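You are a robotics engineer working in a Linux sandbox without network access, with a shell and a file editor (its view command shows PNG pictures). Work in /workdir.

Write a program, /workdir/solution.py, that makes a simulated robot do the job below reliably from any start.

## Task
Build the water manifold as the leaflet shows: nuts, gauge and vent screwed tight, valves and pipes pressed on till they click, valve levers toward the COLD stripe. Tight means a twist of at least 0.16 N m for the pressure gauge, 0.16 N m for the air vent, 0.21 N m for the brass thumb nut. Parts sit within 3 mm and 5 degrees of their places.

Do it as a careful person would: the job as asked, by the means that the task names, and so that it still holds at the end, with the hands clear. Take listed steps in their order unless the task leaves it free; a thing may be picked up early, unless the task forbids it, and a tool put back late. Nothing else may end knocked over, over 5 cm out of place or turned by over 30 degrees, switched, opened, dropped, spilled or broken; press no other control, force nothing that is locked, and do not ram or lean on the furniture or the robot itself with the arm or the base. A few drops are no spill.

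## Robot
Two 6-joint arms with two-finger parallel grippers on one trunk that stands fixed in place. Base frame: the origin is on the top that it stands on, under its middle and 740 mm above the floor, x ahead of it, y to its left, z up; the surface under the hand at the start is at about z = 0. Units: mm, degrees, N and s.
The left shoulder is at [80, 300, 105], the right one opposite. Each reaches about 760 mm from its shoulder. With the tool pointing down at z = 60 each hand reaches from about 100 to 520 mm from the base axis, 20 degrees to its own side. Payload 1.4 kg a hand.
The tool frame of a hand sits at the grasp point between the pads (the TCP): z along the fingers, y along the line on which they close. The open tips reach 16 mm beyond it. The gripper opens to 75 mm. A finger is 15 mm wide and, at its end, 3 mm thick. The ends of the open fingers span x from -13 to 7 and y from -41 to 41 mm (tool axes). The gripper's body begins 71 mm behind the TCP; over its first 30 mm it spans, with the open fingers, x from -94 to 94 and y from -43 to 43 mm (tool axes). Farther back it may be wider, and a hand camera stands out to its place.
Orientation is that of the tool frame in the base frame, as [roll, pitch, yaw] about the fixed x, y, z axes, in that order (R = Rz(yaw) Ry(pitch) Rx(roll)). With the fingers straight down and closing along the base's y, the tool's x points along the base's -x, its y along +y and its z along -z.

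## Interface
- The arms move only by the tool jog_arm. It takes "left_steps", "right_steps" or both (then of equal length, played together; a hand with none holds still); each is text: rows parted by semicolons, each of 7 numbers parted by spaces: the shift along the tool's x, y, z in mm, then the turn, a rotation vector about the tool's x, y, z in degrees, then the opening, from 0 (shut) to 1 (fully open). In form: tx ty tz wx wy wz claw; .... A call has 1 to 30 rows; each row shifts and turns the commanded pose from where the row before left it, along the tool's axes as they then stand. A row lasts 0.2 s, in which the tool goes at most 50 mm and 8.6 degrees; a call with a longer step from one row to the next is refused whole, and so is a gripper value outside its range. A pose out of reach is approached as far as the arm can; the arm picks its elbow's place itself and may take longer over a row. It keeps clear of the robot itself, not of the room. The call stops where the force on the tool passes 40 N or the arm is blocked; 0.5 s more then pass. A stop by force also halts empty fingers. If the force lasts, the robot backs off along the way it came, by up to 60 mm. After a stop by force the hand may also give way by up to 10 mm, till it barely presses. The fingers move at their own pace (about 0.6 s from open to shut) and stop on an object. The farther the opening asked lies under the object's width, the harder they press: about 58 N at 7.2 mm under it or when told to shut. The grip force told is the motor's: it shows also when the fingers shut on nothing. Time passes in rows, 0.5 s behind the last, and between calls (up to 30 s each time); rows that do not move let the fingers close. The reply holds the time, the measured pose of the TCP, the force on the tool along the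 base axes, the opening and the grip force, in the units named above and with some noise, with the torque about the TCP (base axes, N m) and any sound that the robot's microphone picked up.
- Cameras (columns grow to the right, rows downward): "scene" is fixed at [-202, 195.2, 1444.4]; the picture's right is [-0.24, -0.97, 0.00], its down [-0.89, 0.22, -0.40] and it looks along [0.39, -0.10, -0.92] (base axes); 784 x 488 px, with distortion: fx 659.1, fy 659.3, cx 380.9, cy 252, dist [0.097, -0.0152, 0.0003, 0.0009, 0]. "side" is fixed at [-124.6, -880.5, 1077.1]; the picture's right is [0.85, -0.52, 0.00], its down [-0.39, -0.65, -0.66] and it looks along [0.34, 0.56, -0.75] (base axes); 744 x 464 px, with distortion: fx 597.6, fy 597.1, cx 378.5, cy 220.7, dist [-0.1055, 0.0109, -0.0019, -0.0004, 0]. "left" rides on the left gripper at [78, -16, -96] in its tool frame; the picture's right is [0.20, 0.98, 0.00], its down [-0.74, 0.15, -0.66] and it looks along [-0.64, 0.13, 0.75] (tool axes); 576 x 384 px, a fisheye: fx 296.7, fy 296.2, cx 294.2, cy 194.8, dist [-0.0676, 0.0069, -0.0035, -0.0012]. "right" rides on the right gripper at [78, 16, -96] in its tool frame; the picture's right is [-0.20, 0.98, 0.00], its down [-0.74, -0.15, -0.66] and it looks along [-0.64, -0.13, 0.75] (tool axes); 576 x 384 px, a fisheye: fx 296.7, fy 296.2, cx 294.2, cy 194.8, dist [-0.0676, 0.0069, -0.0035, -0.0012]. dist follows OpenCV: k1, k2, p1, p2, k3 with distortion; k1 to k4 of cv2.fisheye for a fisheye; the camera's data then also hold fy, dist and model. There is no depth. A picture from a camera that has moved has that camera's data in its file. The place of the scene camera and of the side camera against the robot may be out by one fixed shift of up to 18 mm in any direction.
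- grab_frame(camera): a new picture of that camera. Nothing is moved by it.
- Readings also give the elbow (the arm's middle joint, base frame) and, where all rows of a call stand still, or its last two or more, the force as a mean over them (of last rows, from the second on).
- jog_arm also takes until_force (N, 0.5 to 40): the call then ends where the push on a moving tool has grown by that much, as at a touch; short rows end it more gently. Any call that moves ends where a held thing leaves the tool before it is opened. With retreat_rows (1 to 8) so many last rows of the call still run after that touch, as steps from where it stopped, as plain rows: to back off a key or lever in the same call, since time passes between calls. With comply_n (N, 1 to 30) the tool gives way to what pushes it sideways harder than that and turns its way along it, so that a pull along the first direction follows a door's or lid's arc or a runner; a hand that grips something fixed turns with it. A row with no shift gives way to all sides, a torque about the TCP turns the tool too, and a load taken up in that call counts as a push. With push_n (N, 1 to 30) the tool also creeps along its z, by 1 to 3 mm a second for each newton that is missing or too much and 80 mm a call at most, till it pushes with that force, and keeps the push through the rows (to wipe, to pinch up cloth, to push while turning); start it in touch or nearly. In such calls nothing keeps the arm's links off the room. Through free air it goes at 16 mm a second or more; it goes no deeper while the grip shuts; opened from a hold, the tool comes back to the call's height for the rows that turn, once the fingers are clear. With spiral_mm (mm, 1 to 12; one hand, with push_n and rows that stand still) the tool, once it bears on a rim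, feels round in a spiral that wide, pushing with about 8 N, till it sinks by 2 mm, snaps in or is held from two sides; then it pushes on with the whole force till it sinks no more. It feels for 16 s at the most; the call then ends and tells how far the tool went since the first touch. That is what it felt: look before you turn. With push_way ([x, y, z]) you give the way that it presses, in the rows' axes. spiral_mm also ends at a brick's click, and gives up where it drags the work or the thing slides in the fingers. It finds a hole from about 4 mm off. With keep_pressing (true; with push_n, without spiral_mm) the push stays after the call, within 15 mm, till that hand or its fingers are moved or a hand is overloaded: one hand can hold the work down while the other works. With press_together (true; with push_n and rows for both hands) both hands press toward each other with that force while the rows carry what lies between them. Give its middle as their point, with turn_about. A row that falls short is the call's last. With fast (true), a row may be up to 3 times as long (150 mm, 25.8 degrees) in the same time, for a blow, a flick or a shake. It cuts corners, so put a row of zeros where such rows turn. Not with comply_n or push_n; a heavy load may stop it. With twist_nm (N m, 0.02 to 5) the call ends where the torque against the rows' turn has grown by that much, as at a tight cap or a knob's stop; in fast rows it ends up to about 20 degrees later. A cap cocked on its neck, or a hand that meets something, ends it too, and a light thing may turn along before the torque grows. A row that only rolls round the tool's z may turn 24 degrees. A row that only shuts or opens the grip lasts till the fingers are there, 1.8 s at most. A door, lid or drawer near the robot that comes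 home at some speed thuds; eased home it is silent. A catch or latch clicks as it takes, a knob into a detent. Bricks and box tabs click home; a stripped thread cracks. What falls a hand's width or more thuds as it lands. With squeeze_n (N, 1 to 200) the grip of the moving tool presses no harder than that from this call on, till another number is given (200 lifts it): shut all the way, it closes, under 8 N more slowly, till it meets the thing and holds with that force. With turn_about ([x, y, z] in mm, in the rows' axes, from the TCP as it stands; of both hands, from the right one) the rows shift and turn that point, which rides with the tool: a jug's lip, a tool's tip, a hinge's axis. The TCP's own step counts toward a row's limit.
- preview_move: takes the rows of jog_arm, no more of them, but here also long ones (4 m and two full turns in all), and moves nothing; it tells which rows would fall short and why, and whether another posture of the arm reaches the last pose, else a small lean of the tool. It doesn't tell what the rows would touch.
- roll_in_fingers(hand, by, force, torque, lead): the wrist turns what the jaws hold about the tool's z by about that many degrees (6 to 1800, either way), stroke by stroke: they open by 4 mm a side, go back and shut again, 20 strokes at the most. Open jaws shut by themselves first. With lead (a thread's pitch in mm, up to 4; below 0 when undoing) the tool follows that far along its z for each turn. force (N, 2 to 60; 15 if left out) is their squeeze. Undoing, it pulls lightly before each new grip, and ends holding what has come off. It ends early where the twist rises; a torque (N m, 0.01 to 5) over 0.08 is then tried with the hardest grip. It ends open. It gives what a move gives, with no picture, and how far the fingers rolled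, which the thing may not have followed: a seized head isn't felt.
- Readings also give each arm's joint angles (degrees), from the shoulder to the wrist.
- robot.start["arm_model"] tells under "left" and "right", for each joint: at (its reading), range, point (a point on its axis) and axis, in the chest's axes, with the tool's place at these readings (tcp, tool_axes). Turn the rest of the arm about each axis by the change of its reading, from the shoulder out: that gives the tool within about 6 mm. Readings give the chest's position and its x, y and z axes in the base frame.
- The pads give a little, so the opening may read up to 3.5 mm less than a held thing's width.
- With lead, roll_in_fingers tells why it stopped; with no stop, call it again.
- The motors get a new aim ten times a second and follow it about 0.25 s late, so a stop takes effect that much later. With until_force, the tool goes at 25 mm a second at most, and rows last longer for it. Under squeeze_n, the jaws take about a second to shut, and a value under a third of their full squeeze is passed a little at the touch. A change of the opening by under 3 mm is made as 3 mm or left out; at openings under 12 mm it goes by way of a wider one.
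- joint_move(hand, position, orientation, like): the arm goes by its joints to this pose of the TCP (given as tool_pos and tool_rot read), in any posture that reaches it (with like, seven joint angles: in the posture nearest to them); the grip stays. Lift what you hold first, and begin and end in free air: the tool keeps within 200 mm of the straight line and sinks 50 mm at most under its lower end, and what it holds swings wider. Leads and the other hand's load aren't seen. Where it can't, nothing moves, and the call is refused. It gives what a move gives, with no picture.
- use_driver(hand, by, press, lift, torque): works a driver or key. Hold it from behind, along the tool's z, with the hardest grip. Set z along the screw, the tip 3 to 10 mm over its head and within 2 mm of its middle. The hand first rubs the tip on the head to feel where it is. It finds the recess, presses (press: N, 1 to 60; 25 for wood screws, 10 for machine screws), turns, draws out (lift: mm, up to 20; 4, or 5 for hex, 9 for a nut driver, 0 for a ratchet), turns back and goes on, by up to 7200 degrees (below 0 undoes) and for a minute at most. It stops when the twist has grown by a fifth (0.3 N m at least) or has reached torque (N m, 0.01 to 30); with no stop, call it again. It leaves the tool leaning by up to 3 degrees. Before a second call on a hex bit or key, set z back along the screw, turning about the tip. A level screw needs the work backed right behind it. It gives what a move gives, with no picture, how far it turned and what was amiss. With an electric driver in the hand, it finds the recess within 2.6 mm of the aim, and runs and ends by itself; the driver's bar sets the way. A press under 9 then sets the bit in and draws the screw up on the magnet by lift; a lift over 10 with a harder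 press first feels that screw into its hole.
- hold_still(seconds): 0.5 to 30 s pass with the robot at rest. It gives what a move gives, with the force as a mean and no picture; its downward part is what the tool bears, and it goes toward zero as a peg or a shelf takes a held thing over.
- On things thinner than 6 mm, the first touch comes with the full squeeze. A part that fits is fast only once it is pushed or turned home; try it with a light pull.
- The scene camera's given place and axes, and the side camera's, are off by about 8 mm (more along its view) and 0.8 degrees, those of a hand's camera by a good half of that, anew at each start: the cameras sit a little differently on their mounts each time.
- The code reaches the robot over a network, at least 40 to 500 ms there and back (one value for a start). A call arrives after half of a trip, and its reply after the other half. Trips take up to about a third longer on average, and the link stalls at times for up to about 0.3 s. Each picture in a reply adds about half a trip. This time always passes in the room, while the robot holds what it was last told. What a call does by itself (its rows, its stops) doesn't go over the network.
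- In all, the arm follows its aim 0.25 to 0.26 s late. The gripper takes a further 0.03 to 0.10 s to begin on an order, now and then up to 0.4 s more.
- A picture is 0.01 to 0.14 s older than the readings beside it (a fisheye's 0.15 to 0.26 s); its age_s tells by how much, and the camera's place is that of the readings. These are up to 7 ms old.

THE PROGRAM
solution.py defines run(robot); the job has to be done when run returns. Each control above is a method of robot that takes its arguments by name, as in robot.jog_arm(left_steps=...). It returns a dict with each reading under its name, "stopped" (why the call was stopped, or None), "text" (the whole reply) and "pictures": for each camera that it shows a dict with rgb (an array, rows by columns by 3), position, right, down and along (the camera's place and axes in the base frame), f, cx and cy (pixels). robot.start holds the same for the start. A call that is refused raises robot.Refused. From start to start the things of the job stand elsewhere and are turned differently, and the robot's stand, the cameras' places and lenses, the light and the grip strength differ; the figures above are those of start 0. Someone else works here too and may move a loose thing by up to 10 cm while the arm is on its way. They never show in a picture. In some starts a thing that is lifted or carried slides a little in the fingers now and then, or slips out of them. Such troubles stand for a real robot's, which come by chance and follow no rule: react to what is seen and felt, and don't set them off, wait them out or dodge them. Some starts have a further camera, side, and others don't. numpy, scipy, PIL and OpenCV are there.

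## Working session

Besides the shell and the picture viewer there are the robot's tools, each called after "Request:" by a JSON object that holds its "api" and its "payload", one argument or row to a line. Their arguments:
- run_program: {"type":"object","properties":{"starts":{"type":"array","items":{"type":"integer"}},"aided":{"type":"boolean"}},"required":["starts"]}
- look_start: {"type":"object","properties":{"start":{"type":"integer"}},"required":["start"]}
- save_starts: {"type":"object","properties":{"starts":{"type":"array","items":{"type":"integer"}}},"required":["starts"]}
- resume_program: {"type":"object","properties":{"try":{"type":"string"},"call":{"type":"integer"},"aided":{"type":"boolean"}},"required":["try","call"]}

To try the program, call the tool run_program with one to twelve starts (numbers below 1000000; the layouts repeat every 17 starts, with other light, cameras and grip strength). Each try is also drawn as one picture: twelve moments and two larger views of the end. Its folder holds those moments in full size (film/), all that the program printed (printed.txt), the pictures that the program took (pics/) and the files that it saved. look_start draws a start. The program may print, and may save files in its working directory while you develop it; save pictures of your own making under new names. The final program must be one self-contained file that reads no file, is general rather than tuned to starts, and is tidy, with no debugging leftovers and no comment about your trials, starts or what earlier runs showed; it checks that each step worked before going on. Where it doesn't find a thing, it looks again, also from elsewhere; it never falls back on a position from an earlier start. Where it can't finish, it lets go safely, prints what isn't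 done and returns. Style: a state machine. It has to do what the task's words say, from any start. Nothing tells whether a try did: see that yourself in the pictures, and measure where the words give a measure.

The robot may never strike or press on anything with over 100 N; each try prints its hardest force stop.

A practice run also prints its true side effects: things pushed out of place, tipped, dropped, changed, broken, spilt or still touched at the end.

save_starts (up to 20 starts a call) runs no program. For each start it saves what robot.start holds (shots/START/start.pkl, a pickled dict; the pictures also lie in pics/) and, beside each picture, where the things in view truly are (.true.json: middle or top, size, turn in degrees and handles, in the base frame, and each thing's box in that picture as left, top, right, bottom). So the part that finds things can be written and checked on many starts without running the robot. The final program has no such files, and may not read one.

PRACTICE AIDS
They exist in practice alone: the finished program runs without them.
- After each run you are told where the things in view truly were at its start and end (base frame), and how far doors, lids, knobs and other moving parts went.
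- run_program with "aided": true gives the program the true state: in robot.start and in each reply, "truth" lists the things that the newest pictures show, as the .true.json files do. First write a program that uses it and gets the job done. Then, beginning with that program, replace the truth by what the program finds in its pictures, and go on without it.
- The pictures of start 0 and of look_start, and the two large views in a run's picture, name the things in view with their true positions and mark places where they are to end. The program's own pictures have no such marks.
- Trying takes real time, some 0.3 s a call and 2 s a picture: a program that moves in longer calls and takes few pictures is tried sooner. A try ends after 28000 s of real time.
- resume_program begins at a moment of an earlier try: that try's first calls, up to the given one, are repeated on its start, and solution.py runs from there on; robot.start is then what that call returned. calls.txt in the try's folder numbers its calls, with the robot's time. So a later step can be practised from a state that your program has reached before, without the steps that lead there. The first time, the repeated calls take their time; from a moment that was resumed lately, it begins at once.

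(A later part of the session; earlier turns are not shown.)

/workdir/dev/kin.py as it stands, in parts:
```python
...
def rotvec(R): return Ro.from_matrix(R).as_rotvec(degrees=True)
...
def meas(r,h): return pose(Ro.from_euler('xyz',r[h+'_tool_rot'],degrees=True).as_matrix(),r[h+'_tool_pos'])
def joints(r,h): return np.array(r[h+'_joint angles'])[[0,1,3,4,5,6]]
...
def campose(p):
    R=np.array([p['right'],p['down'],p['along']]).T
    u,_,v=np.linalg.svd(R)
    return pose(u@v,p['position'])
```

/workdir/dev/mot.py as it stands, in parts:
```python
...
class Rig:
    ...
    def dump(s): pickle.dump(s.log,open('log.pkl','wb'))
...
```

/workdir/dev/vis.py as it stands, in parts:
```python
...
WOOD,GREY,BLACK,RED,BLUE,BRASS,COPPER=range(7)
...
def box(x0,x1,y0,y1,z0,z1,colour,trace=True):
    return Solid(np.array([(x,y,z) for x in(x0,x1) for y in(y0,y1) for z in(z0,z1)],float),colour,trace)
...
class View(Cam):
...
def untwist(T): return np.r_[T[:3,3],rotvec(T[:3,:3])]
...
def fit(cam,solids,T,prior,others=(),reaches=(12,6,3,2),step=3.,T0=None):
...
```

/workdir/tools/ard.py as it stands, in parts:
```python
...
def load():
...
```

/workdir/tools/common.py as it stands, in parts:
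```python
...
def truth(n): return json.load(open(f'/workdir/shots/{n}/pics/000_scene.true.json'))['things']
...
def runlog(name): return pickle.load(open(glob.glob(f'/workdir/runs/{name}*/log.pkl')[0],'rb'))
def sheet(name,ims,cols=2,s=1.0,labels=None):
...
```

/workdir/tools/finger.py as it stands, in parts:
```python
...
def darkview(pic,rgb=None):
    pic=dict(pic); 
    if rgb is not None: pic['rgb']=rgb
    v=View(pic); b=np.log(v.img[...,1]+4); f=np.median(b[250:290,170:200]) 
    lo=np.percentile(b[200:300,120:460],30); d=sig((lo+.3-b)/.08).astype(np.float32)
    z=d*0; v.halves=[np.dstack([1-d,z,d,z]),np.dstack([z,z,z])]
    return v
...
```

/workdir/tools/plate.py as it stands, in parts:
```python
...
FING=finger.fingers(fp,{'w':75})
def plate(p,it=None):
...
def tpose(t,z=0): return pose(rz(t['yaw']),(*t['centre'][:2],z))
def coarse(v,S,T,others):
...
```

View /workdir/start0/pics/000_scene.png

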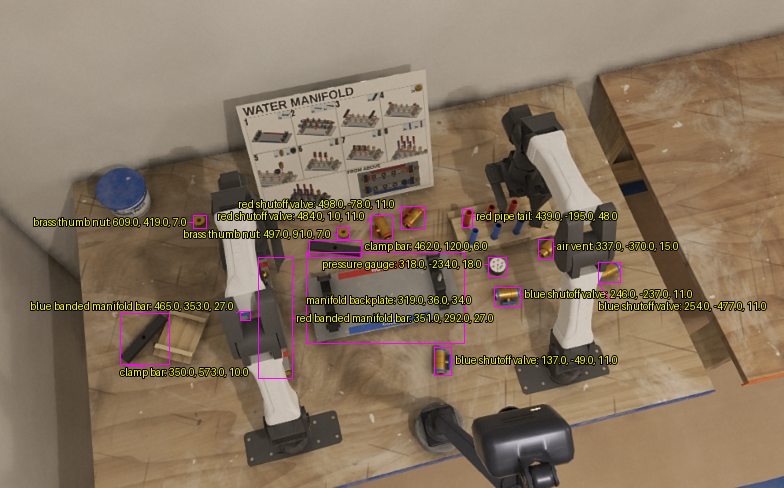

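```bash
cd /workdir && cat tools/plate.py tools/plate2.py tools/finger.py tools/ard.py; ls v; cat shots/0/pics/000_scene.true.json | head -c 3500
```

```text
from shape import *
import finger
fp,mounts=pickle.load(open('finger.pkl','rb'))
FING=finger.fingers(fp,{'w':75})
def plate(p,it=None):
    t=p['t']; out=[box(-170,170,-78,78,0,t,GREY),box(-p['sl'],p['sl'],p['s0'],p['s1'],t,t+.3,RED),box(-p['sl'],p['sl'],-p['s1'],-p['s0'],t,t+.3,BLUE)]
    for s in(1,-1):
        x=s*p['x']; w=p['w']
        out+=[box(x-w,x+w,-p['L'],p['L'],t,p['h0'],BLACK),
          Solid([(x+a*w,b*y,z) for a in(1,-1) for b in(1,-1) for y,z in((p['by'],p['h0']),(p['by'],p['bz']),(p['bt'],p['bh']))],BLACK),
          drum(p['sd'],p['bh'],p['sh'],GREY,(x,0))]
        for b in(1,-1):
            out.append(Solid([(x+a*w,b*y,z) for a in(1,-1) for y,z in((p['pi'],p['h0']),(p['pi'],p['pz']),(p['pt'],p['ph']),(p['L'],p['ph']),(p['L'],p['h0']))],BLACK))
            for a in(1,-1): out.append(box(x+a*p['ex0'],x+a*p['ex1'],b*p['ey0'],b*p['ey1'],p['ez0'],p['ez1'],BLACK))
    return out
P0=dict(t=4,sl=95,s0=59,s1=75,x=130,w=11,L=66,h0=12,by=25,bz=30,bt=22,bh=37,sd=8,sh=67,pi=56,pz=30,pt=61,ph=38,ex0=12,ex1=16,ey0=58,ey1=65,ez0=30,ez1=48)
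def tpose(t,z=0): return pose(rz(t['yaw']),(*t['centre'][:2],z))
def coarse(v,S,T,others):
    # slide the model in the table plane for the best match of its coloured stripes
    g=np.array([(x,y,4.) for x in range(-90,91,10) for y in(67,-67)]); best=None
    for a in range(-8,9,2):
        sh=np.array([(x,y,0) for x in range(-60,61,4) for y in range(-60,61,4)],float)
        Q=apply(T@pose(rz(a)),g)[None]+sh[:,None]; c=v.classes(v.project(Q))
        sc=c[:,::2,RED].sum(1)+c[:,1::2,BLUE].sum(1)-np.linalg.norm(sh,axis=1)*.01; i=sc.argmax()
        if best is None or sc[i]>best[0]: best=(sc[i],pose(None,sh[i])@T@pose(rz(a)))
    return best[1]
if __name__=='__main__':
    p=dict(P0); S=plate(p); items=[]
    for s in range(17,29):
        L=runlog('005_start%d'%s)
        for k,e in enumerate(L):
            if e['tag']!='plate': continue
            h=e['cam']; M=meas(e['r'],h); v=View(e['pic'],T=M@mounts[s,h]); v.cls=None
            T=tpose([t for t in truth(s%17) if 'backplate' in t['name']][0])
            oth=[(FING,M)]; r=fit(v,S,coarse(v,S,T,oth),[30,30,30,6,6,6],oth,(25,14,8,5,3,2))
            items.append(dict(s=s,k=k,T=r['T'],score=r['score'],n=r['n']))
    print(np.sort([i['score'] for i in items]))
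    pickle.dump(items,open('plate0.pkl','wb'))
from plate import *
I=pickle.load(open('plate0.pkl','rb')); items=[]
for s in range(17,29):
    L=runlog('005_start%d'%s)
    for i in I:
        if i['s']!=s: continue
        e=L[i['k']]; h=e['cam']; M=meas(e['r'],h); v=View(e['pic'],T=M@mounts[s,h]); v.cls=None
        v.halves=[(x*255).astype(np.uint8) for x in v.halves]; v.classes=lambda uv,v=v: np.concatenate([sample(h,uv) for h in v.halves],-1)/255.
        items.append(dict(v=v,T=i['T'],prior=[30,30,30,6,6,6],others=[(FING,M)],s=s,k=i['k'],h=h,r=e['r'],cmd=e['cmd']))
p=dict(t=3,sl=95,s0=59.1,s1=75,x=128,w=10.9,L=61.8,h0=13,by=23.6,bz=33,bt=19.6,bh=37,sd=8,sh=67,pi=51.4,pz=33,pt=55.5,ph=37,ex0=12,ex1=15.8,ey0=56.3,ey1=61.8,ez0=27,ez1=46.7)
out=[]
S=plate(p); S[0]=box(-169.5,169.5,-77.8,77.8,2,3,GREY)
for it in items:
    r=fit(it['v'],S,it['T'],[30,30,30,6,6,6],it['others'],(3,2,2)); it['res']=r
    out.append(dict(s=it['s'],k=it['k'],h=it['h'],C=inv(it['v'].T)@r['T'],H=r['H'],score=r['score'],r=it['r'],cmd=it['cmd']))
pickle.dump((p,out),open('plate1.pkl','wb'))
print(np.sort([o['score'] for o in out])[::10])
sheet('a',[overlay(items[k]['v'],[items[k]['res']],2,(80,0,480,260)) for k in (0,5,11,40,77,130)],2)
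from shape import *
ZS=[16,10,-10,-28,-48,-66]
def fingers(p,it):
    out=[]
    for s in(1,-1):
        w=it['w']/2*(1+p['k']/75)+(p['c']/2 if it['w']==0 else 0)
        sec=lambda i:[(p['xf%d'%i],s*(w+p['yi%d'%i]),p['z%d'%i]),(p['xo%d'%i],s*(w+p['yo%d'%i]),p['z%d'%i]),(p['xb%d'%i],s*(w+p['yi%d'%i]+2),p['z%d'%i]),(p['xb%d'%i],s*(w+p['yi%d'%i]),p['z%d'%i])]
        for i in range(5): out.append(Solid(sec(i)+sec(i+1),BLACK,i<4))
    out.append(box(-94,0,-44,44,-100,-62,BLACK,False))
    return out
p={'k':0.,'c':0.}
for i,(z,xf,yi,yo,xb) in enumerate(zip(ZS,[3,5,6,7,8,8],[0,0,.3,1,2,2.5],[2,3,6,13,21,22],[-4,-9,-22,-38,-55,-70])):
    p.update({'z%d'%i:z,'xf%d'%i:xf,'xo%d'%i:xf-.5,'yi%d'%i:yi,'yo%d'%i:yo,'xb%d'%i:xb})
def darkview(pic,rgb=None):
    pic=dict(pic); 
    if rgb is not None: pic['rgb']=rgb
    v=View(pic); b=np.log(v.img[...,1]+4); f=np.median(b[250:290,170:200]) 
    lo=np.percentile(b[200:300,120:460],30); d=sig((lo+.3-b)/.08).astype(np.float32)
    z=d*0; v.halves=[np.dstack([1-d,z,d,z]),np.dstack([z,z,z])]
    return v
if __name__=='__main__':
    items=[]
    for s in range(17,29):
        L=runlog('005_start%d'%s)
        for h in SIDE:
            E=[e for e in L if e['cam']==h]; e=E[0]
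            v=darkview(e['pic'],np.mean([x['pic']['rgb'] for x in E],0).astype(np.uint8))
            v.T=inv(meas(e['r'],h))@v.T
            items.append(dict(v=v,T=np.eye(4),prior=[3,3,3,.5,.5,.5],w=75,key=75,name=(s,h)))
    L=runlog('006')
    for e in L[:12]:
        h=e['cam']; v=darkview(e['pic']); v.T=inv(meas(L[0]['r'],h))@campose(L[h=='right']['pic']); w={75:75,56:56.25,38:37.5,19:18.75,8:7.5,0:0}[e['r'][h+'_grip_width']]
        items.append(dict(v=v,T=np.eye(4),prior=[3,3,3,.5,.5,.5],w=w,key=w,group=h,name=(15,h)))
    free=[k for k in p if k not in('z0','z4','yi0') and k[-1]!='5']
    fit_shape(fingers,p,items,free,reaches=(20,20,12,12,8,6,6,4,3,3,2,2,2,2),sd=3)
    X=np.array([untwist(it['T']) for it in items[:26]]); print(X[::2].mean(0),X[1::2].mean(0),X.std(0))
    pickle.dump((p,{it['name']:inv(it['T'])@it['v'].T for it in items}),open('finger.pkl','wb'))
    sheet('a',[overlay(items[k]['v'],[items[k]['res']],2,(90,130,490,340)) for k in (0,1,6,9,28,35)],2)
from plate import *
from scipy.optimize import minimize
def adj(T):
    "twist (mm,deg) in frame b -> frame a, T = a_T_b"
    R=T[:3,:3]; p=T[:3,3]; A=np.zeros((6,6)); A[:3,:3]=R; A[3:,3:]=R
    A[:3,3:]=np.radians(1)*np.cross(p,R.T).T
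    return A
AX=[(2,-1,1),(1,1,0),(1,1,0),(1,1,0),(0,-1,1),(2,-1,1)]
def jac(h,q):
    F=frames(h,q); p=F[-1][:3,3]; J=np.zeros((6,6))
    for i,(a,sg,m) in enumerate(AX):
        w=F[i][:3,a]*sg*(SIDE[h] if m else 1); J[:3,i]=np.radians(1)*np.cross(w,p-F[i][:3,3]); J[3:,i]=w
    return J,F
def grav(h,q):
    J,F=jac(h,q); ms=[(1,1.3,(0,0,130)),(2,1.0,(-50,0,130)),(3,.45,(0,0,50)),(4,.4,(0,0,20)),(5,.75,(5,0,75))]; t=np.zeros(6)
    for k,m,c in ms:
        c=apply(F[k],c)
        for i in range(k+1): t[i]+=J[3:,i]@np.cross(c-F[i][:3,3],[0,0,-9.81*m])/1000
    return t
def feats(h,q,qc,M,Tp):
    J,F=jac(h,q); p=M[:3,3]; R=M[:3,:3]; f={}; I=np.eye(6); blk=lambda R:np.kron(np.eye(2),R)
    t=grav(h,q); q0=np.array([0,25,75,81,90,0]); t0=grav(h,q0); J0,F0=jac(h,q0)
    for i in range(6):
        f['off%d'%i]=J[:,[i]]
        Jn=J[:,[i]].copy(); Jn[:3]=0; f['offR%d'%i]=Jn
        Jn=J[:,[i]].copy(); Jn[:3]-=J0[:3,[i]]; f['off0%d'%i]=Jn
        f['scale%d'%i]=J[:,[i]]*(q[i]-q0[i])/60
        f['play%d'%i]=J[:,[i]]*np.clip((q-qc)[i]/.5,-1,1)
    for i in (1,2,3,4): f['grav%d'%i]=J[:,[i]]*(t[i]-t0[i]); Jn=f['grav%d'%i].copy(); Jn[:3]=0; f['gravR%d'%i]=Jn
    f['baseT']=I[:,:3]; f['baseR']=I[:,3:5]; f['baseRz']=I[:,5:]
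    f['baseRR']=adj(pose(None,F[0][:3,3]-p))[:,3:5]
    f['toolT']=blk(R)[:,:3]; f['toolR']=blk(R)[:,3:]
    f['armT']=blk(F[0][:3,:3])[:,:3]; f['armRx']=blk(F[0][:3,:3])[:,3:4]
    f['camR']=adj(pose(R,R@CAM[h][:3,3]))[:,3:]
    f['plate']=adj(pose(None,Tp[:3,3]-p))[:,[0,1,5]]
    d=(p-F0[-1][:3,3])/300
    f['linT']=np.hstack([I[:,:3]*x for x in d]); f['linR']=np.hstack([I[:,3:]*x for x in d])
    return f
def load():
    p,O=pickle.load(open('plate1.pkl','rb')); G={}
    for o in O:
        s,h=o['s'],o['h']; T=tpose([t for t in truth(s%17) if 'backplate' in t['name']][0])
        M=meas(o['r'],h); Tt=T@inv(o['C'])@inv(mounts[s,h]); q=joints(o['r'],h); M=fk(h,q)*0+M
        y=np.r_[Tt[:3,3]-M[:3,3],rotvec(Tt[:3,:3]@M[:3,:3].T)]
        A=adj(pose(T[:3,:3],T[:3,3]-Tt[:3,3])); cov=A@np.linalg.inv(o['H'])@A.T
        G.setdefault((s,h),[]).append((y,cov,feats(h,q,ik(h,o['cmd'][h]),M,T)))
    return G
if __name__=='__main__':
    from scipy.linalg import block_diag
    G=load(); names=list(next(iter(G.values()))[0][2]); D=[]
    for g in G.values():
        n=len(g); K=[(lambda F:F@F.T)(np.vstack([x[2][k] for x in g])) for k in names]
        K+=[block_diag(*[x[1] for x in g]),np.kron(np.eye(n),np.diag([1,1,1,0,0,0])),np.kron(np.eye(n),np.diag([0,0,0,1,1,1]))]
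        D.append((np.concatenate([x[0] for x in g]),np.array(K)))
    names+=['meas','nT','nR']
    def f(l):
        v=np.exp(2*l); c=0; gr=0
        for y,K in D:
            C=np.tensordot(v,K,1); Ci=np.linalg.inv(C); a=Ci@y
            c+=.5*y@a+.5*np.linalg.slogdet(C)[1]; gr=gr+np.tensordot(K,Ci-np.outer(a,a),2)*v
        return c,gr
    r=minimize(f,np.full(len(names),-1.),jac=True,method='L-BFGS-B',bounds=[(-6,3)]*len(names)); print(r.fun)
    print({k:round(float(np.exp(l)),2) for k,l in zip(names,r.x) if l>-4})
a.png
b.png
c.png
d.png
g0.png
g1.png
g2.png
g3.png
{"time_s": 0.0, "things": [{"name": "manifold backplate", "centre": [319.0, 36.0, 34.0], "size": [340.0, 156.0, 67.0], "yaw": -92.0, "tilt": 0, "foot_top_z": [0.0, 67.0], "box": [306, 252, 464, 343]}, {"name": "red banded manifold bar", "centre": [351.0, 292.0, 27.0], "size": [326.0, 30.0, 54.0], "yaw": 1.0, "tilt": 0, "foot_top_z": [0.0, 54.0], "box": [258, 257, 292, 378]}, {"name": "blue banded manifold bar", "centre": [465.0, 353.0, 27.0], "size": [326.0, 30.0, 54.0], "yaw": -3.0, "tilt": 0, "foot_top_z": [0.0, 54.0], "box": [240, 311, 250, 320]}, {"name": "clamp bar", "centre": [350.0, 573.0, 10.0], "size": [22.0, 122.0, 12.0], "yaw": -142.0, "tilt": 7, "foot_top_z": [0.0, 20.0], "box": [120, 313, 169, 364]}, {"name": "clamp bar", "centre": [462.0, 120.0, 6.0], "size": [22.0, 122.0, 12.0], "yaw": -22.0, "tilt": 0, "foot_top_z": [0.0, 12.0], "box": [309, 240, 361, 257]}, {"name": "brass thumb nut", "centre": [609.0, 419.0, 7.0], "size": [28.0, 28.0, 14.0], "yaw": -86.0, "tilt": 0, "foot_top_z": [0.0, 14.0], "box": [193, 215, 206, 228]}, {"name": "brass thumb nut", "centre": [497.0, 91.0, 7.0], "size": [28.0, 28.0, 14.0], "yaw": 31.0, "tilt": 0, "foot_top_z": [0.0, 14.0], "box": [337, 227, 349, 239]},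 {"name": "pressure gauge", "centre": [318.0, -234.0, 18.0], "size": [40.0, 40.0, 35.0], "yaw": -51.0, "tilt": 0, "foot_top_z": [0.0, 35.0], "box": [488, 257, 506, 276]}, {"name": "air vent", "centre": [337.0, -370.0, 15.0], "size": [30.0, 30.0, 55.0], "yaw": 118.0, "tilt": 90, "foot_top_z": [0.0, 30.0], "box": [538, 239, 553, 259]}, {"name": "red shutoff valve", "centre": [484.0, 1.0, 11.0], "size": [25.0, 38.0, 56.0], "yaw": 99.0, "tilt": 90, "foot_top_z": [-5.0, 27.0], "box": [371, 215, 392, 240]}, {"name": "red shutoff valve", "centre": [498.0, -78.0, 11.0], "size": [25.0, 38.0, 56.0], "yaw": 36.0, "tilt": 90, "foot_top_z": [-5.0, 27.0], "box": [401, 206, 424, 229]}, {"name": "red shutoff valve", "centre": [543.0, -433.0, 11.0], "size": [25.0, 38.0, 56.0], "yaw": 8.0, "tilt": 90, "foot_top_z": [-5.0, 27.0]}, {"name": "blue shutoff valve", "centre": [246.0, -237.0, 11.0], "size": [25.0, 38.0, 56.0], "yaw": 174.0, "tilt": 90, "foot_top_z": [-5.0, 27.0], "box": [494, 287, 520, 306]}, {"name": "blue shutoff valve", "centre": [137.0, -49.0, 11.0], "size": [25.0, 38.0, 56.0], "yaw": -108.0, "tilt": 90, "foot_top_z": [-5.0, 27.0], "box": [434, 347, 451, 375]}, {"name": "blue shutoff valve", "centre": [254.0, -477.0, 11.0], "size": [25.0, 38.0, 56.0], "yaw": 13.0, "tilt": 90, "foot_top_z": [-5.0, 27.0], "box": [598, 262, 620, 282]}, {"name": "red pipe tail", "centre": [439.0, -195.0, 48.0], "size": [16.0, 16.0, 80.0], "yaw": -90.0, "tilt": 0, "foot_top_z": [8.0, 88.0], "box": [462, 209, 472, 227]}]}
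```

```bash
cd /workdir/tools && python -c "
from common import *
L=runlog('004')
g=lambda im:(255*(im/255.)**.75).astype(np.uint8)
sheet('a',[g(L[i]['pic']['rgb'][:260,60:520]) for i in (9,10,11,12)],2,2)
sheet('b',[g(L[i]['pic']['rgb'][40:240,150:430]) for i in (13,14,15,16,21,17,18,19,20)],3,2.2)
sheet('c',[g(L[i]['pic']['rgb'][:260,60:520]) for i in (0,1,2,3,4,5)],2,2)
"
```

```text
(no output)
```

View /workdir/v/a.png

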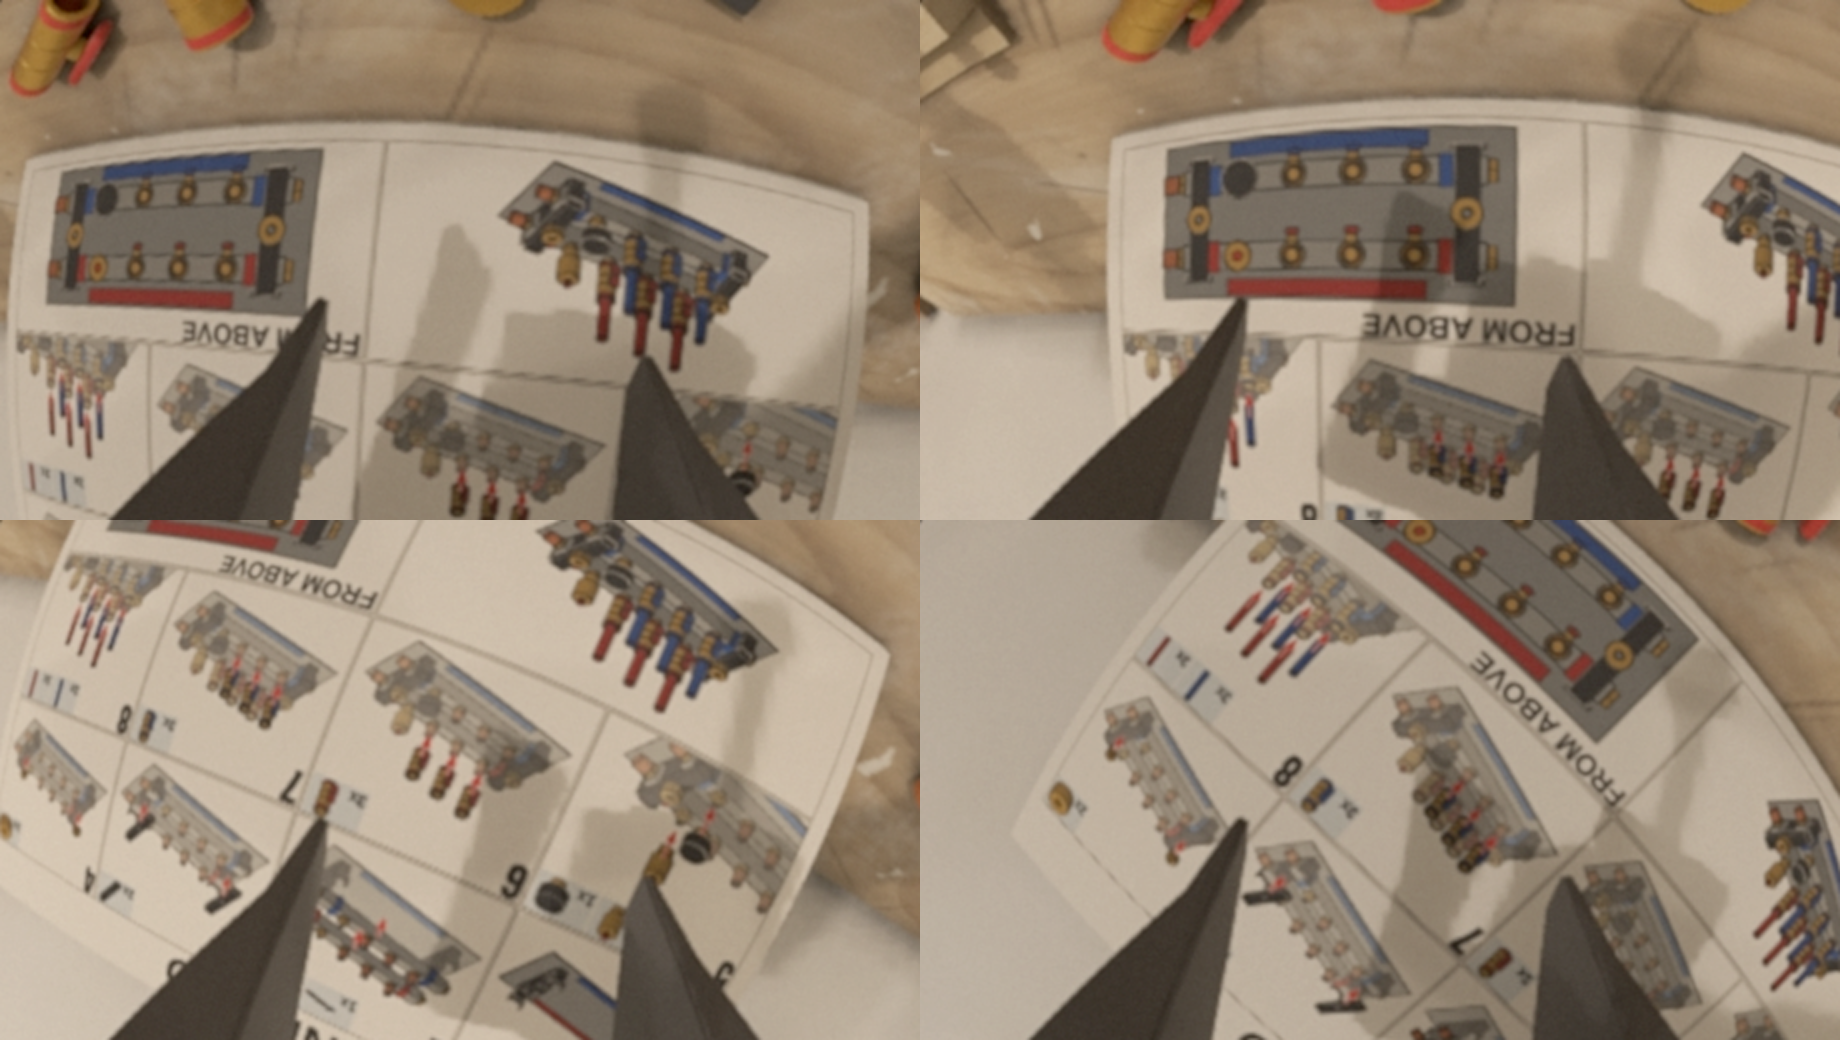

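View /workdir/v/b.png

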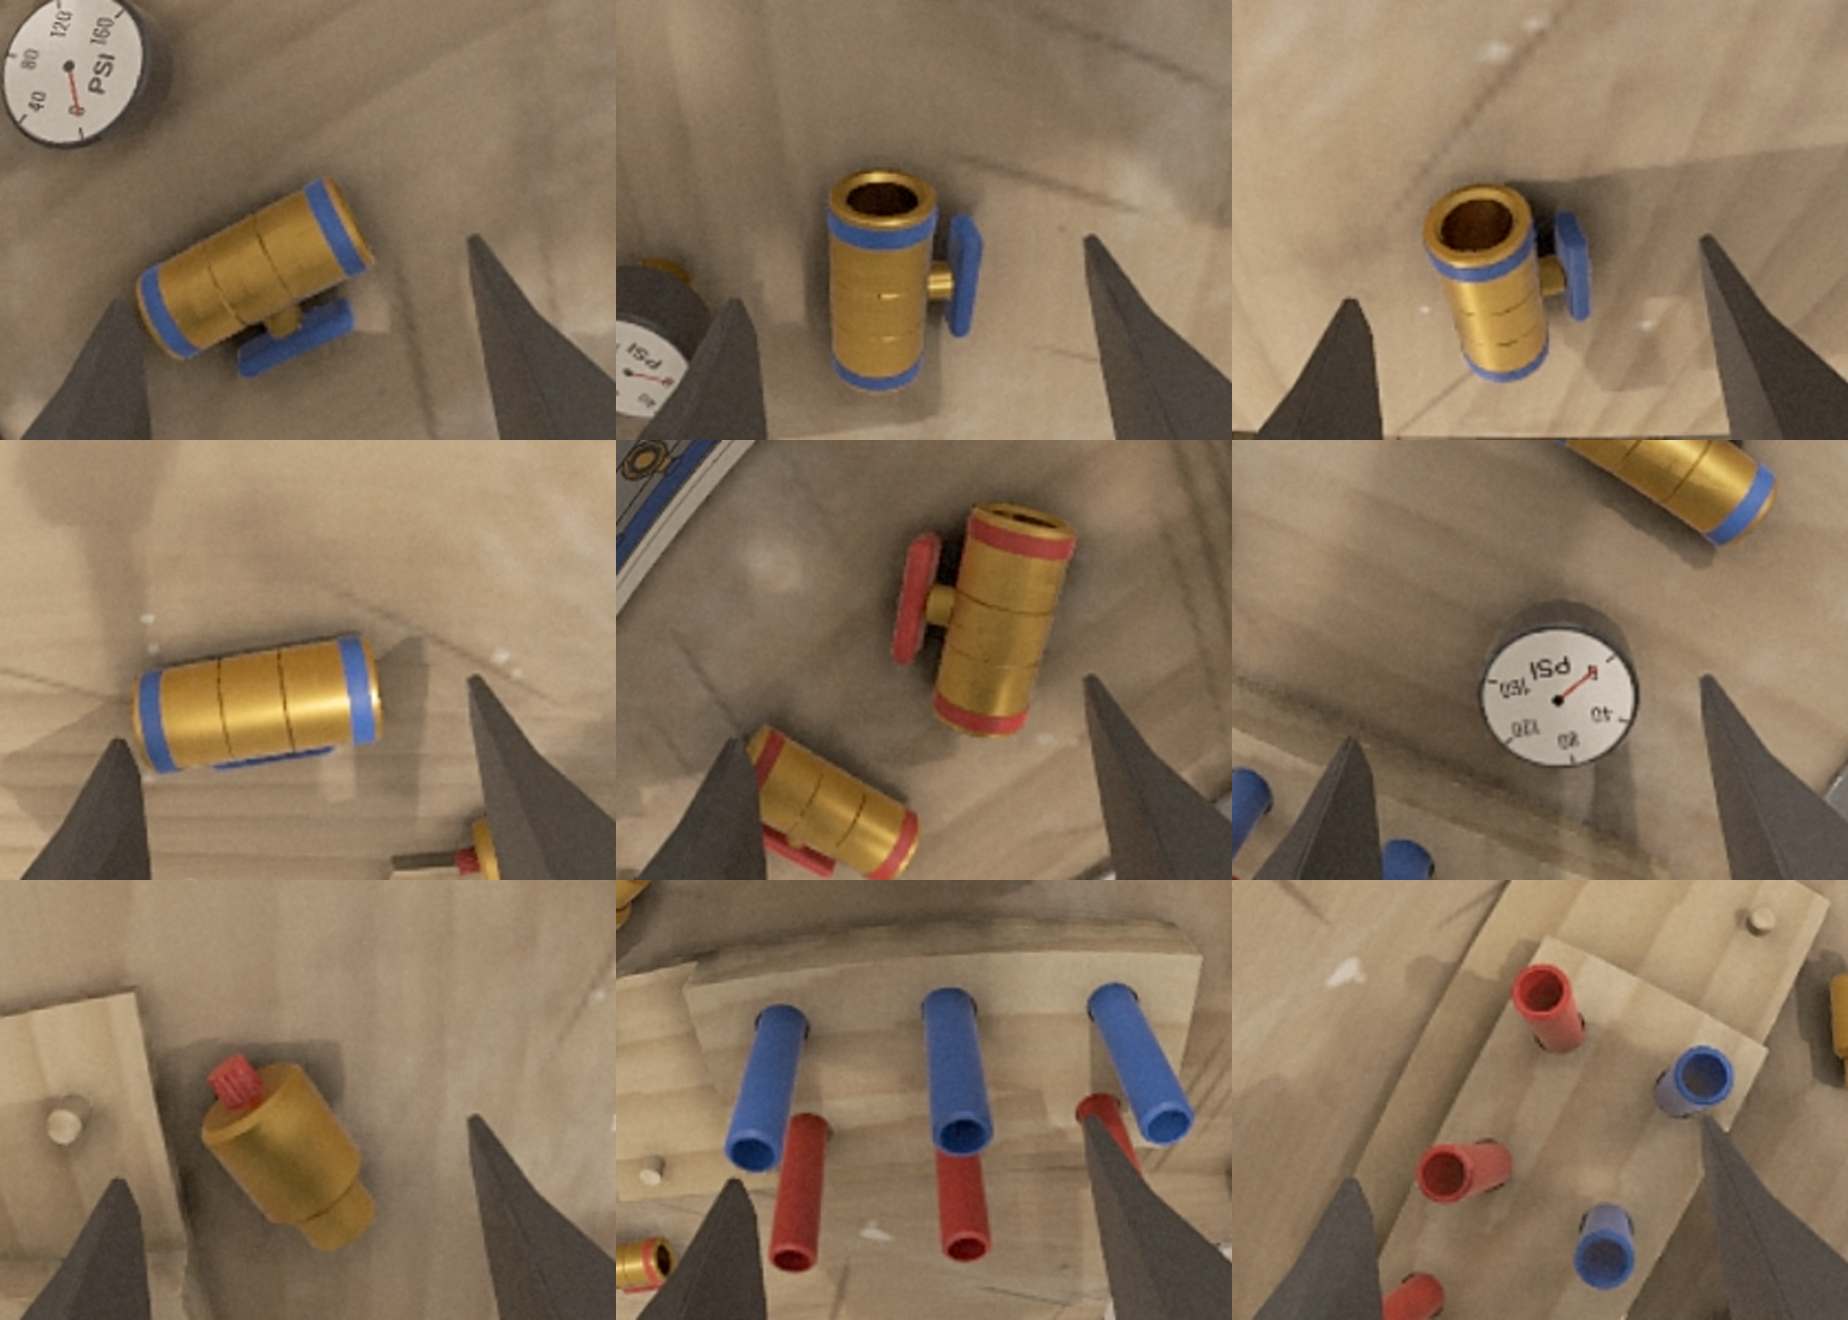

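View /workdir/v/c.png

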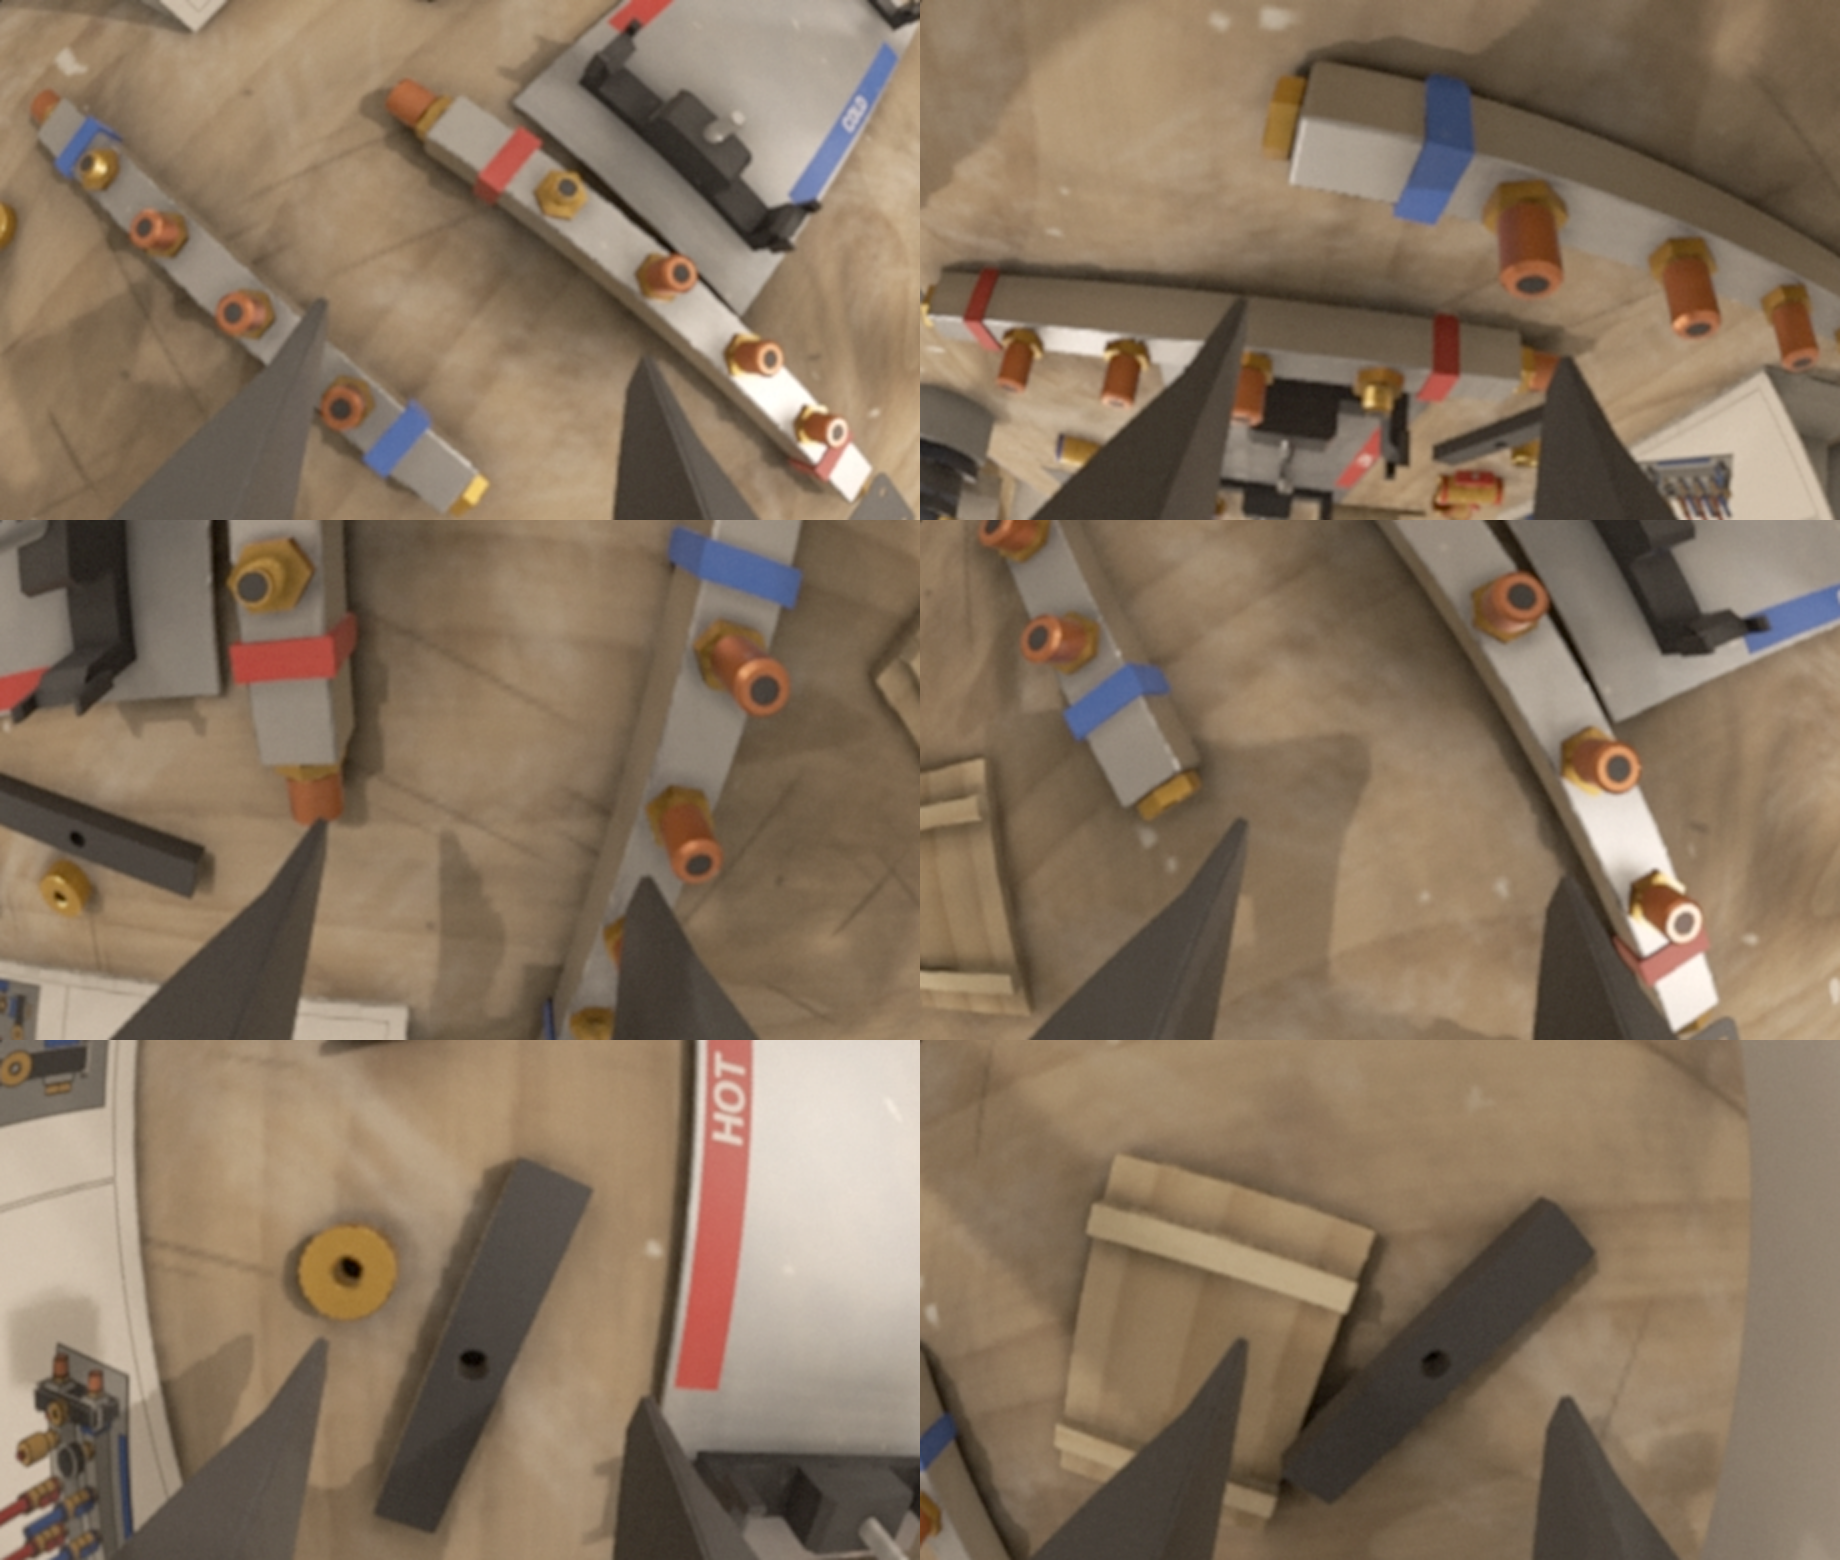

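```bash
cd /workdir/tools && cat > plate3.py <<'E'
from plate import *
fp,_=pickle.load(open('finger.pkl','rb'))
p=dict(t=3,sl=95,s0=59.1,s1=75,x=128,w=10.9,L=61.8,h0=13,by=23.6,bz=33,bt=19.6,bh=37,sd=8,sh=67,pi=51.4,pz=33,pt=55.5,ph=37,ex0=12,ex1=15.8,ey0=56.3,ey1=61.8,ez0=27,ez1=46.7)
S=plate(p); S[0]=box(-169.5,169.5,-77.8,77.8,2,3,GREY)
out=[]
for s in (17,19,32,33):
    L=runlog('007_start%d'%s); T=tpose([t for t in truth(s%17) if 'backplate' in t['name']][0])
    for h in SIDE:
        E=[e for e in L if e['cam']==h]
        if not E: continue
        e=[x for x in E if x['tag']=='plate'][0]
        v=finger.darkview(e['pic'],np.mean([x['pic']['rgb'] for x in E if x['tag']=='plate'],0).astype(np.uint8)); v.T=inv(meas(e['r'],h))@v.T
        r=fit(v,FING,np.eye(4),[3,3,3,.5,.5,.5],(),(20,12,8,5,3,2,2)); mount=inv(r['T'])@v.T
        print(s,h,r['score'],untwist(r['T']))
        for k,e in enumerate(E):
            M=meas(e['r'],h); v=View(e['pic'],T=M@mount); oth=[(FING,M)]
            r=fit(v,S,coarse(v,S,T,oth),[30,30,30,6,6,6],oth,(25,14,8,5,3,2)); r=fit(v,S,r['T'],[30,30,30,6,6,6],oth,(2,2))
            out.append(dict(s=s,h=h,k=k,tag=e['tag'],C=inv(v.T)@r['T'],H=r['H'],score=r['score'],r=e['r'],cmd=e['cmd'],mount=mount,T=T,nom=inv(M)@campose(e['pic'])))
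pickle.dump(out,open('plate3.pkl','wb'))
print(np.sort([o['score'] for o in out])[::10])
E
time python plate3.py; python -c "
from common import *
O=pickle.load(open('plate3.pkl','rb'))
for o in O[:31]:
    h=o['h'];M=meas(o['r'],h);Tt=o['T']@inv(o['C'])@inv(o['mount'])
    print(o['tag'],'%.2f'%o['score'],joints(o['r'],h),joints(o['r'],h)-ik(h,o['cmd'][h]),np.r_[Tt[:3,3]-M[:3,3],rotvec(Tt[:3,:3]@M[:3,:3].T)])
"
```

```text
17 left 0.9606574733486303 [-6.02  2.34  1.45  0.05  0.21 -0.08]
17 right 0.958041566741399 [ 5.06  2.59 -4.19  0.04  0.31  0.23]
19 left 0.9619203265408163 [-0.79 -1.66 -0.89  0.43  0.25  0.  ]
19 right 0.9579025892844472 [ 0.27  3.15 -0.39 -0.1   0.24  0.45]
32 left 0.9600462853431555 [-3.1   4.25 -0.39  0.03 -0.09  0.08]
32 right 0.9553126519468794 [-0.12 -1.93  0.3  -0.47  0.09 -0.07]
33 left 0.9587070069189351 [-1.78  2.94  1.63  0.32  0.06 -0.  ]
33 right 0.9561297890144622 [-8.35 -1.19  4.87 -0.11  0.21  0.25]
[0.71 0.79 0.79 0.8  0.8  0.81 0.82 0.83 0.84 0.84 0.85 0.85 0.85 0.86 0.86 0.86 0.87 0.87 0.87 0.88 0.88 0.89 0.9  0.91 0.92]
early 0.88 [ 37.2  15.9  81.   73.3  82.2 -92.7] [-0.06 -0.38  0.77 -0.58  0.53  0.81] [-1.95 -4.08  0.6  -1.07 -1.67  0.01]
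plate 0.88 [ 37.4  15.9  81.   73.3  82.2 -92.9] [ 0.14 -0.38  0.77 -0.58  0.53  0.61] [-1.59 -3.15  0.54 -1.09 -1.67  0.3 ]
early 0.85 [  66.9   -7.3  115.2   56.3  120.5 -106.9] [ 0.    1.11 -0.76  0.1  -0.75  0.65] [-8.41 -5.55 -0.89 -1.22 -0.89  0.13]
plate 0.85 [  67.    -7.3  115.3   56.3  120.5 -106.9] [ 0.1   1.11 -0.66  0.1  -0.75  0.65] [-7.87 -5.51 -0.69 -1.2  -0.89  0.22]
early 0.89 [ 49.5   5.6  98.7  68.2  91.1 -71.3] [ 0.39 -0.64  0.89 -0.48  0.24 -0.19] [-4.21 -6.16 -0.67 -1.35 -1.21 -0.12]
plate 0.89 [ 49.4   5.6  98.6  68.2  91.1 -71.2] [ 0.29 -0.64  0.79 -0.48  0.24 -0.09] [-4.23 -6.18 -0.58 -1.28 -1.27 -0.1 ]
plate 0.89 [ 31.1  -0.1 102.1  68.5  76.3   1.7] [ 0.54  0.73 -0.46 -0.24  0.61 -0.28] [-3.12 -3.98 -2.03 -1.42 -2.15 -0.21]
plate 0.87 [42.3 13.1 79.4 84.1 89.6 36.9] [-0.1  -0.81  0.99 -0.54 -0.46 -0.28] [-3.05 -5.44 -1.8  -1.62 -1.5   0.17]
small 0.87 [42.3 14.1 78.6 84.4 89.8 39.5] [ 0.27 -0.62  0.64 -0.31  0.02 -0.21] [-3.09 -5.59 -1.9  -1.68 -1.54  0.07]
small 0.87 [42.5 14.  77.9 85.7 89.4 36.3] [-0.34  0.3   0.49 -0.29  0.2   0.31] [-2.96 -5.45 -2.47 -1.54 -1.66  0.22]
small 0.87 [41.8 14.  79.  84.9 89.4 36.6] [ 0.31  0.23 -0.42  0.32 -0.05 -0.33] [-4.09 -6.48 -2.3  -1.53 -1.59 -0.17]
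small 0.87 [42.7 14.  77.5 84.8 90.7 36.8] [-0.23  0.75  0.27  0.28 -0.2   0.  ] [-2.96 -5.79 -2.04 -1.54 -1.51  0.18]
small 0.87 [42.3 14.2 78.1 84.9 91.1 38.6] [ 0.41 -0.54 -0.87  0.11 -0.31 -0.56] [-4.24 -6.63 -1.91 -1.74 -1.53 -0.15]
small 0.87 [42.6 14.1 78.3 84.9 90.3 37.2] [-0.09  0.71 -0.77  0.21  0.53  0.67] [-2.69 -5.63 -2.12 -1.49 -1.57  0.25]
small 0.88 [43.1 14.1 78.3 84.1 91.6 33.7] [-0.12  0.28 -0.04  0.63 -0.36  0.35] [-3.48 -5.88 -2.15 -1.61 -1.48  0.23]
plate 0.84 [47.  25.4 72.8 80.1 88.  88. ] [-0.46 -0.23  0.17  0.1   0.53 -0.57] [-2.15 -5.18 -1.76 -1.57 -1.7   0.27]
plate 0.89 [ 42.9  10.5  86.6  73.5  94.8 -98.6] [ 0.18  0.92 -0.62  0.22 -0.28  0.28] [-4.14 -6.46  0.04 -1.22 -1.15 -0.04]
plate 0.85 [ 27.2  12.4  86.6  70.7  73.6 -43.1] [ 0.23 -0.55 -0.41  0.3   0.45 -0.65] [-2.45 -3.1   0.61 -1.01 -1.99 -0.21]
plate 0.89 [  4.9 -48.2 155.3  29.6  50.1  98.8] [ 0.19  0.76 -1.17  0.85  0.55 -0.74] [-7.22 -0.11  2.72 -0.42 -2.74 -0.13]
plate 0.87 [38.4 31.7 67.2 83.  79.8 92.3] [ 0.   -1.56  2.29 -1.28 -0.43  0.5 ] [-1.93 -4.25 -0.99 -1.6  -2.02  0.25]
small 0.86 [37.8 32.6 66.2 83.7 79.  91.2] [ 0.4  -1.36  1.46 -0.46  0.39  0.35] [-2.67 -4.66 -1.25 -1.56 -2.05  0.09]
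small 0.87 [38.1 32.8 66.  82.4 79.2 93.5] [-0.25 -0.16  0.82  0.43 -0.23 -0.32] [-1.32 -3.13 -1.02 -1.54 -1.98  0.33]
small 0.88 [38.  32.9 65.7 83.9 79.7 93.7] [-0.15 -0.59  0.54 -0.02 -0.39 -0.13] [-1.75 -4.27 -1.07 -1.65 -2.12  0.21]
small 0.87 [38.  33.5 65.5 85.  79.  91.4] [-0.16 -0.61  0.39 -0.1   0.33  0.36] [-1.26 -3.99 -1.54 -1.57 -2.11  0.32]
small 0.86 [37.7 33.4 65.6 86.3 80.1 92.6] [ 0.2  -0.69  0.51 -0.59 -0.18 -0.28] [-2.32 -5.37 -1.48 -1.78 -2.12  0.05]
small 0.87 [38.7 33.4 64.2 83.4 81.7 91.4] [-0.21  0.04 -0.21  0.86 -0.3   0.44] [-1.32 -3.36 -1.15 -1.59 -1.94  0.32]
small 0.87 [38.7 33.5 64.2 86.2 79.5 91.6] [-0.04  0.02 -0.33  0.27  0.43 -0.38] [-1.45 -4.23 -1.51 -1.6  -2.13  0.27]
plate 0.92 [22.1 22.6 80.4 80.2 58.5 81.3] [ 0.15  1.11 -1.38  0.4   0.47  0.5 ] [-2.82 -1.42 -0.82 -1.3  -2.45  0.14]
plate 0.81 [ 46.7  26.6  70.7  83.9  92.4 112.1] [ 0.11 -0.35 -0.08  0.08 -0.28 -0.12] [-3.01 -6.34 -1.21 -1.73 -1.68  0.2 ]
plate 0.90 [ 45.8  23.2  77.3  83.2  92.6 -65.9] [ 0.47  0.78 -0.5   0.26  0.06  0.76] [-3.47 -7.01 -2.7  -1.41 -1.29  0.04]
plate 0.84 [ 40.8 -19.9 113.6  67.5  76.4   1.1] [ 0.37  0.42 -0.07 -0.06  0.68 -0.05] [-3.93 -5.61 -1.68 -1.46 -1.99 -0.36]
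real	0m26.228s
user	0m24.093s
sys	0m0.421s
```

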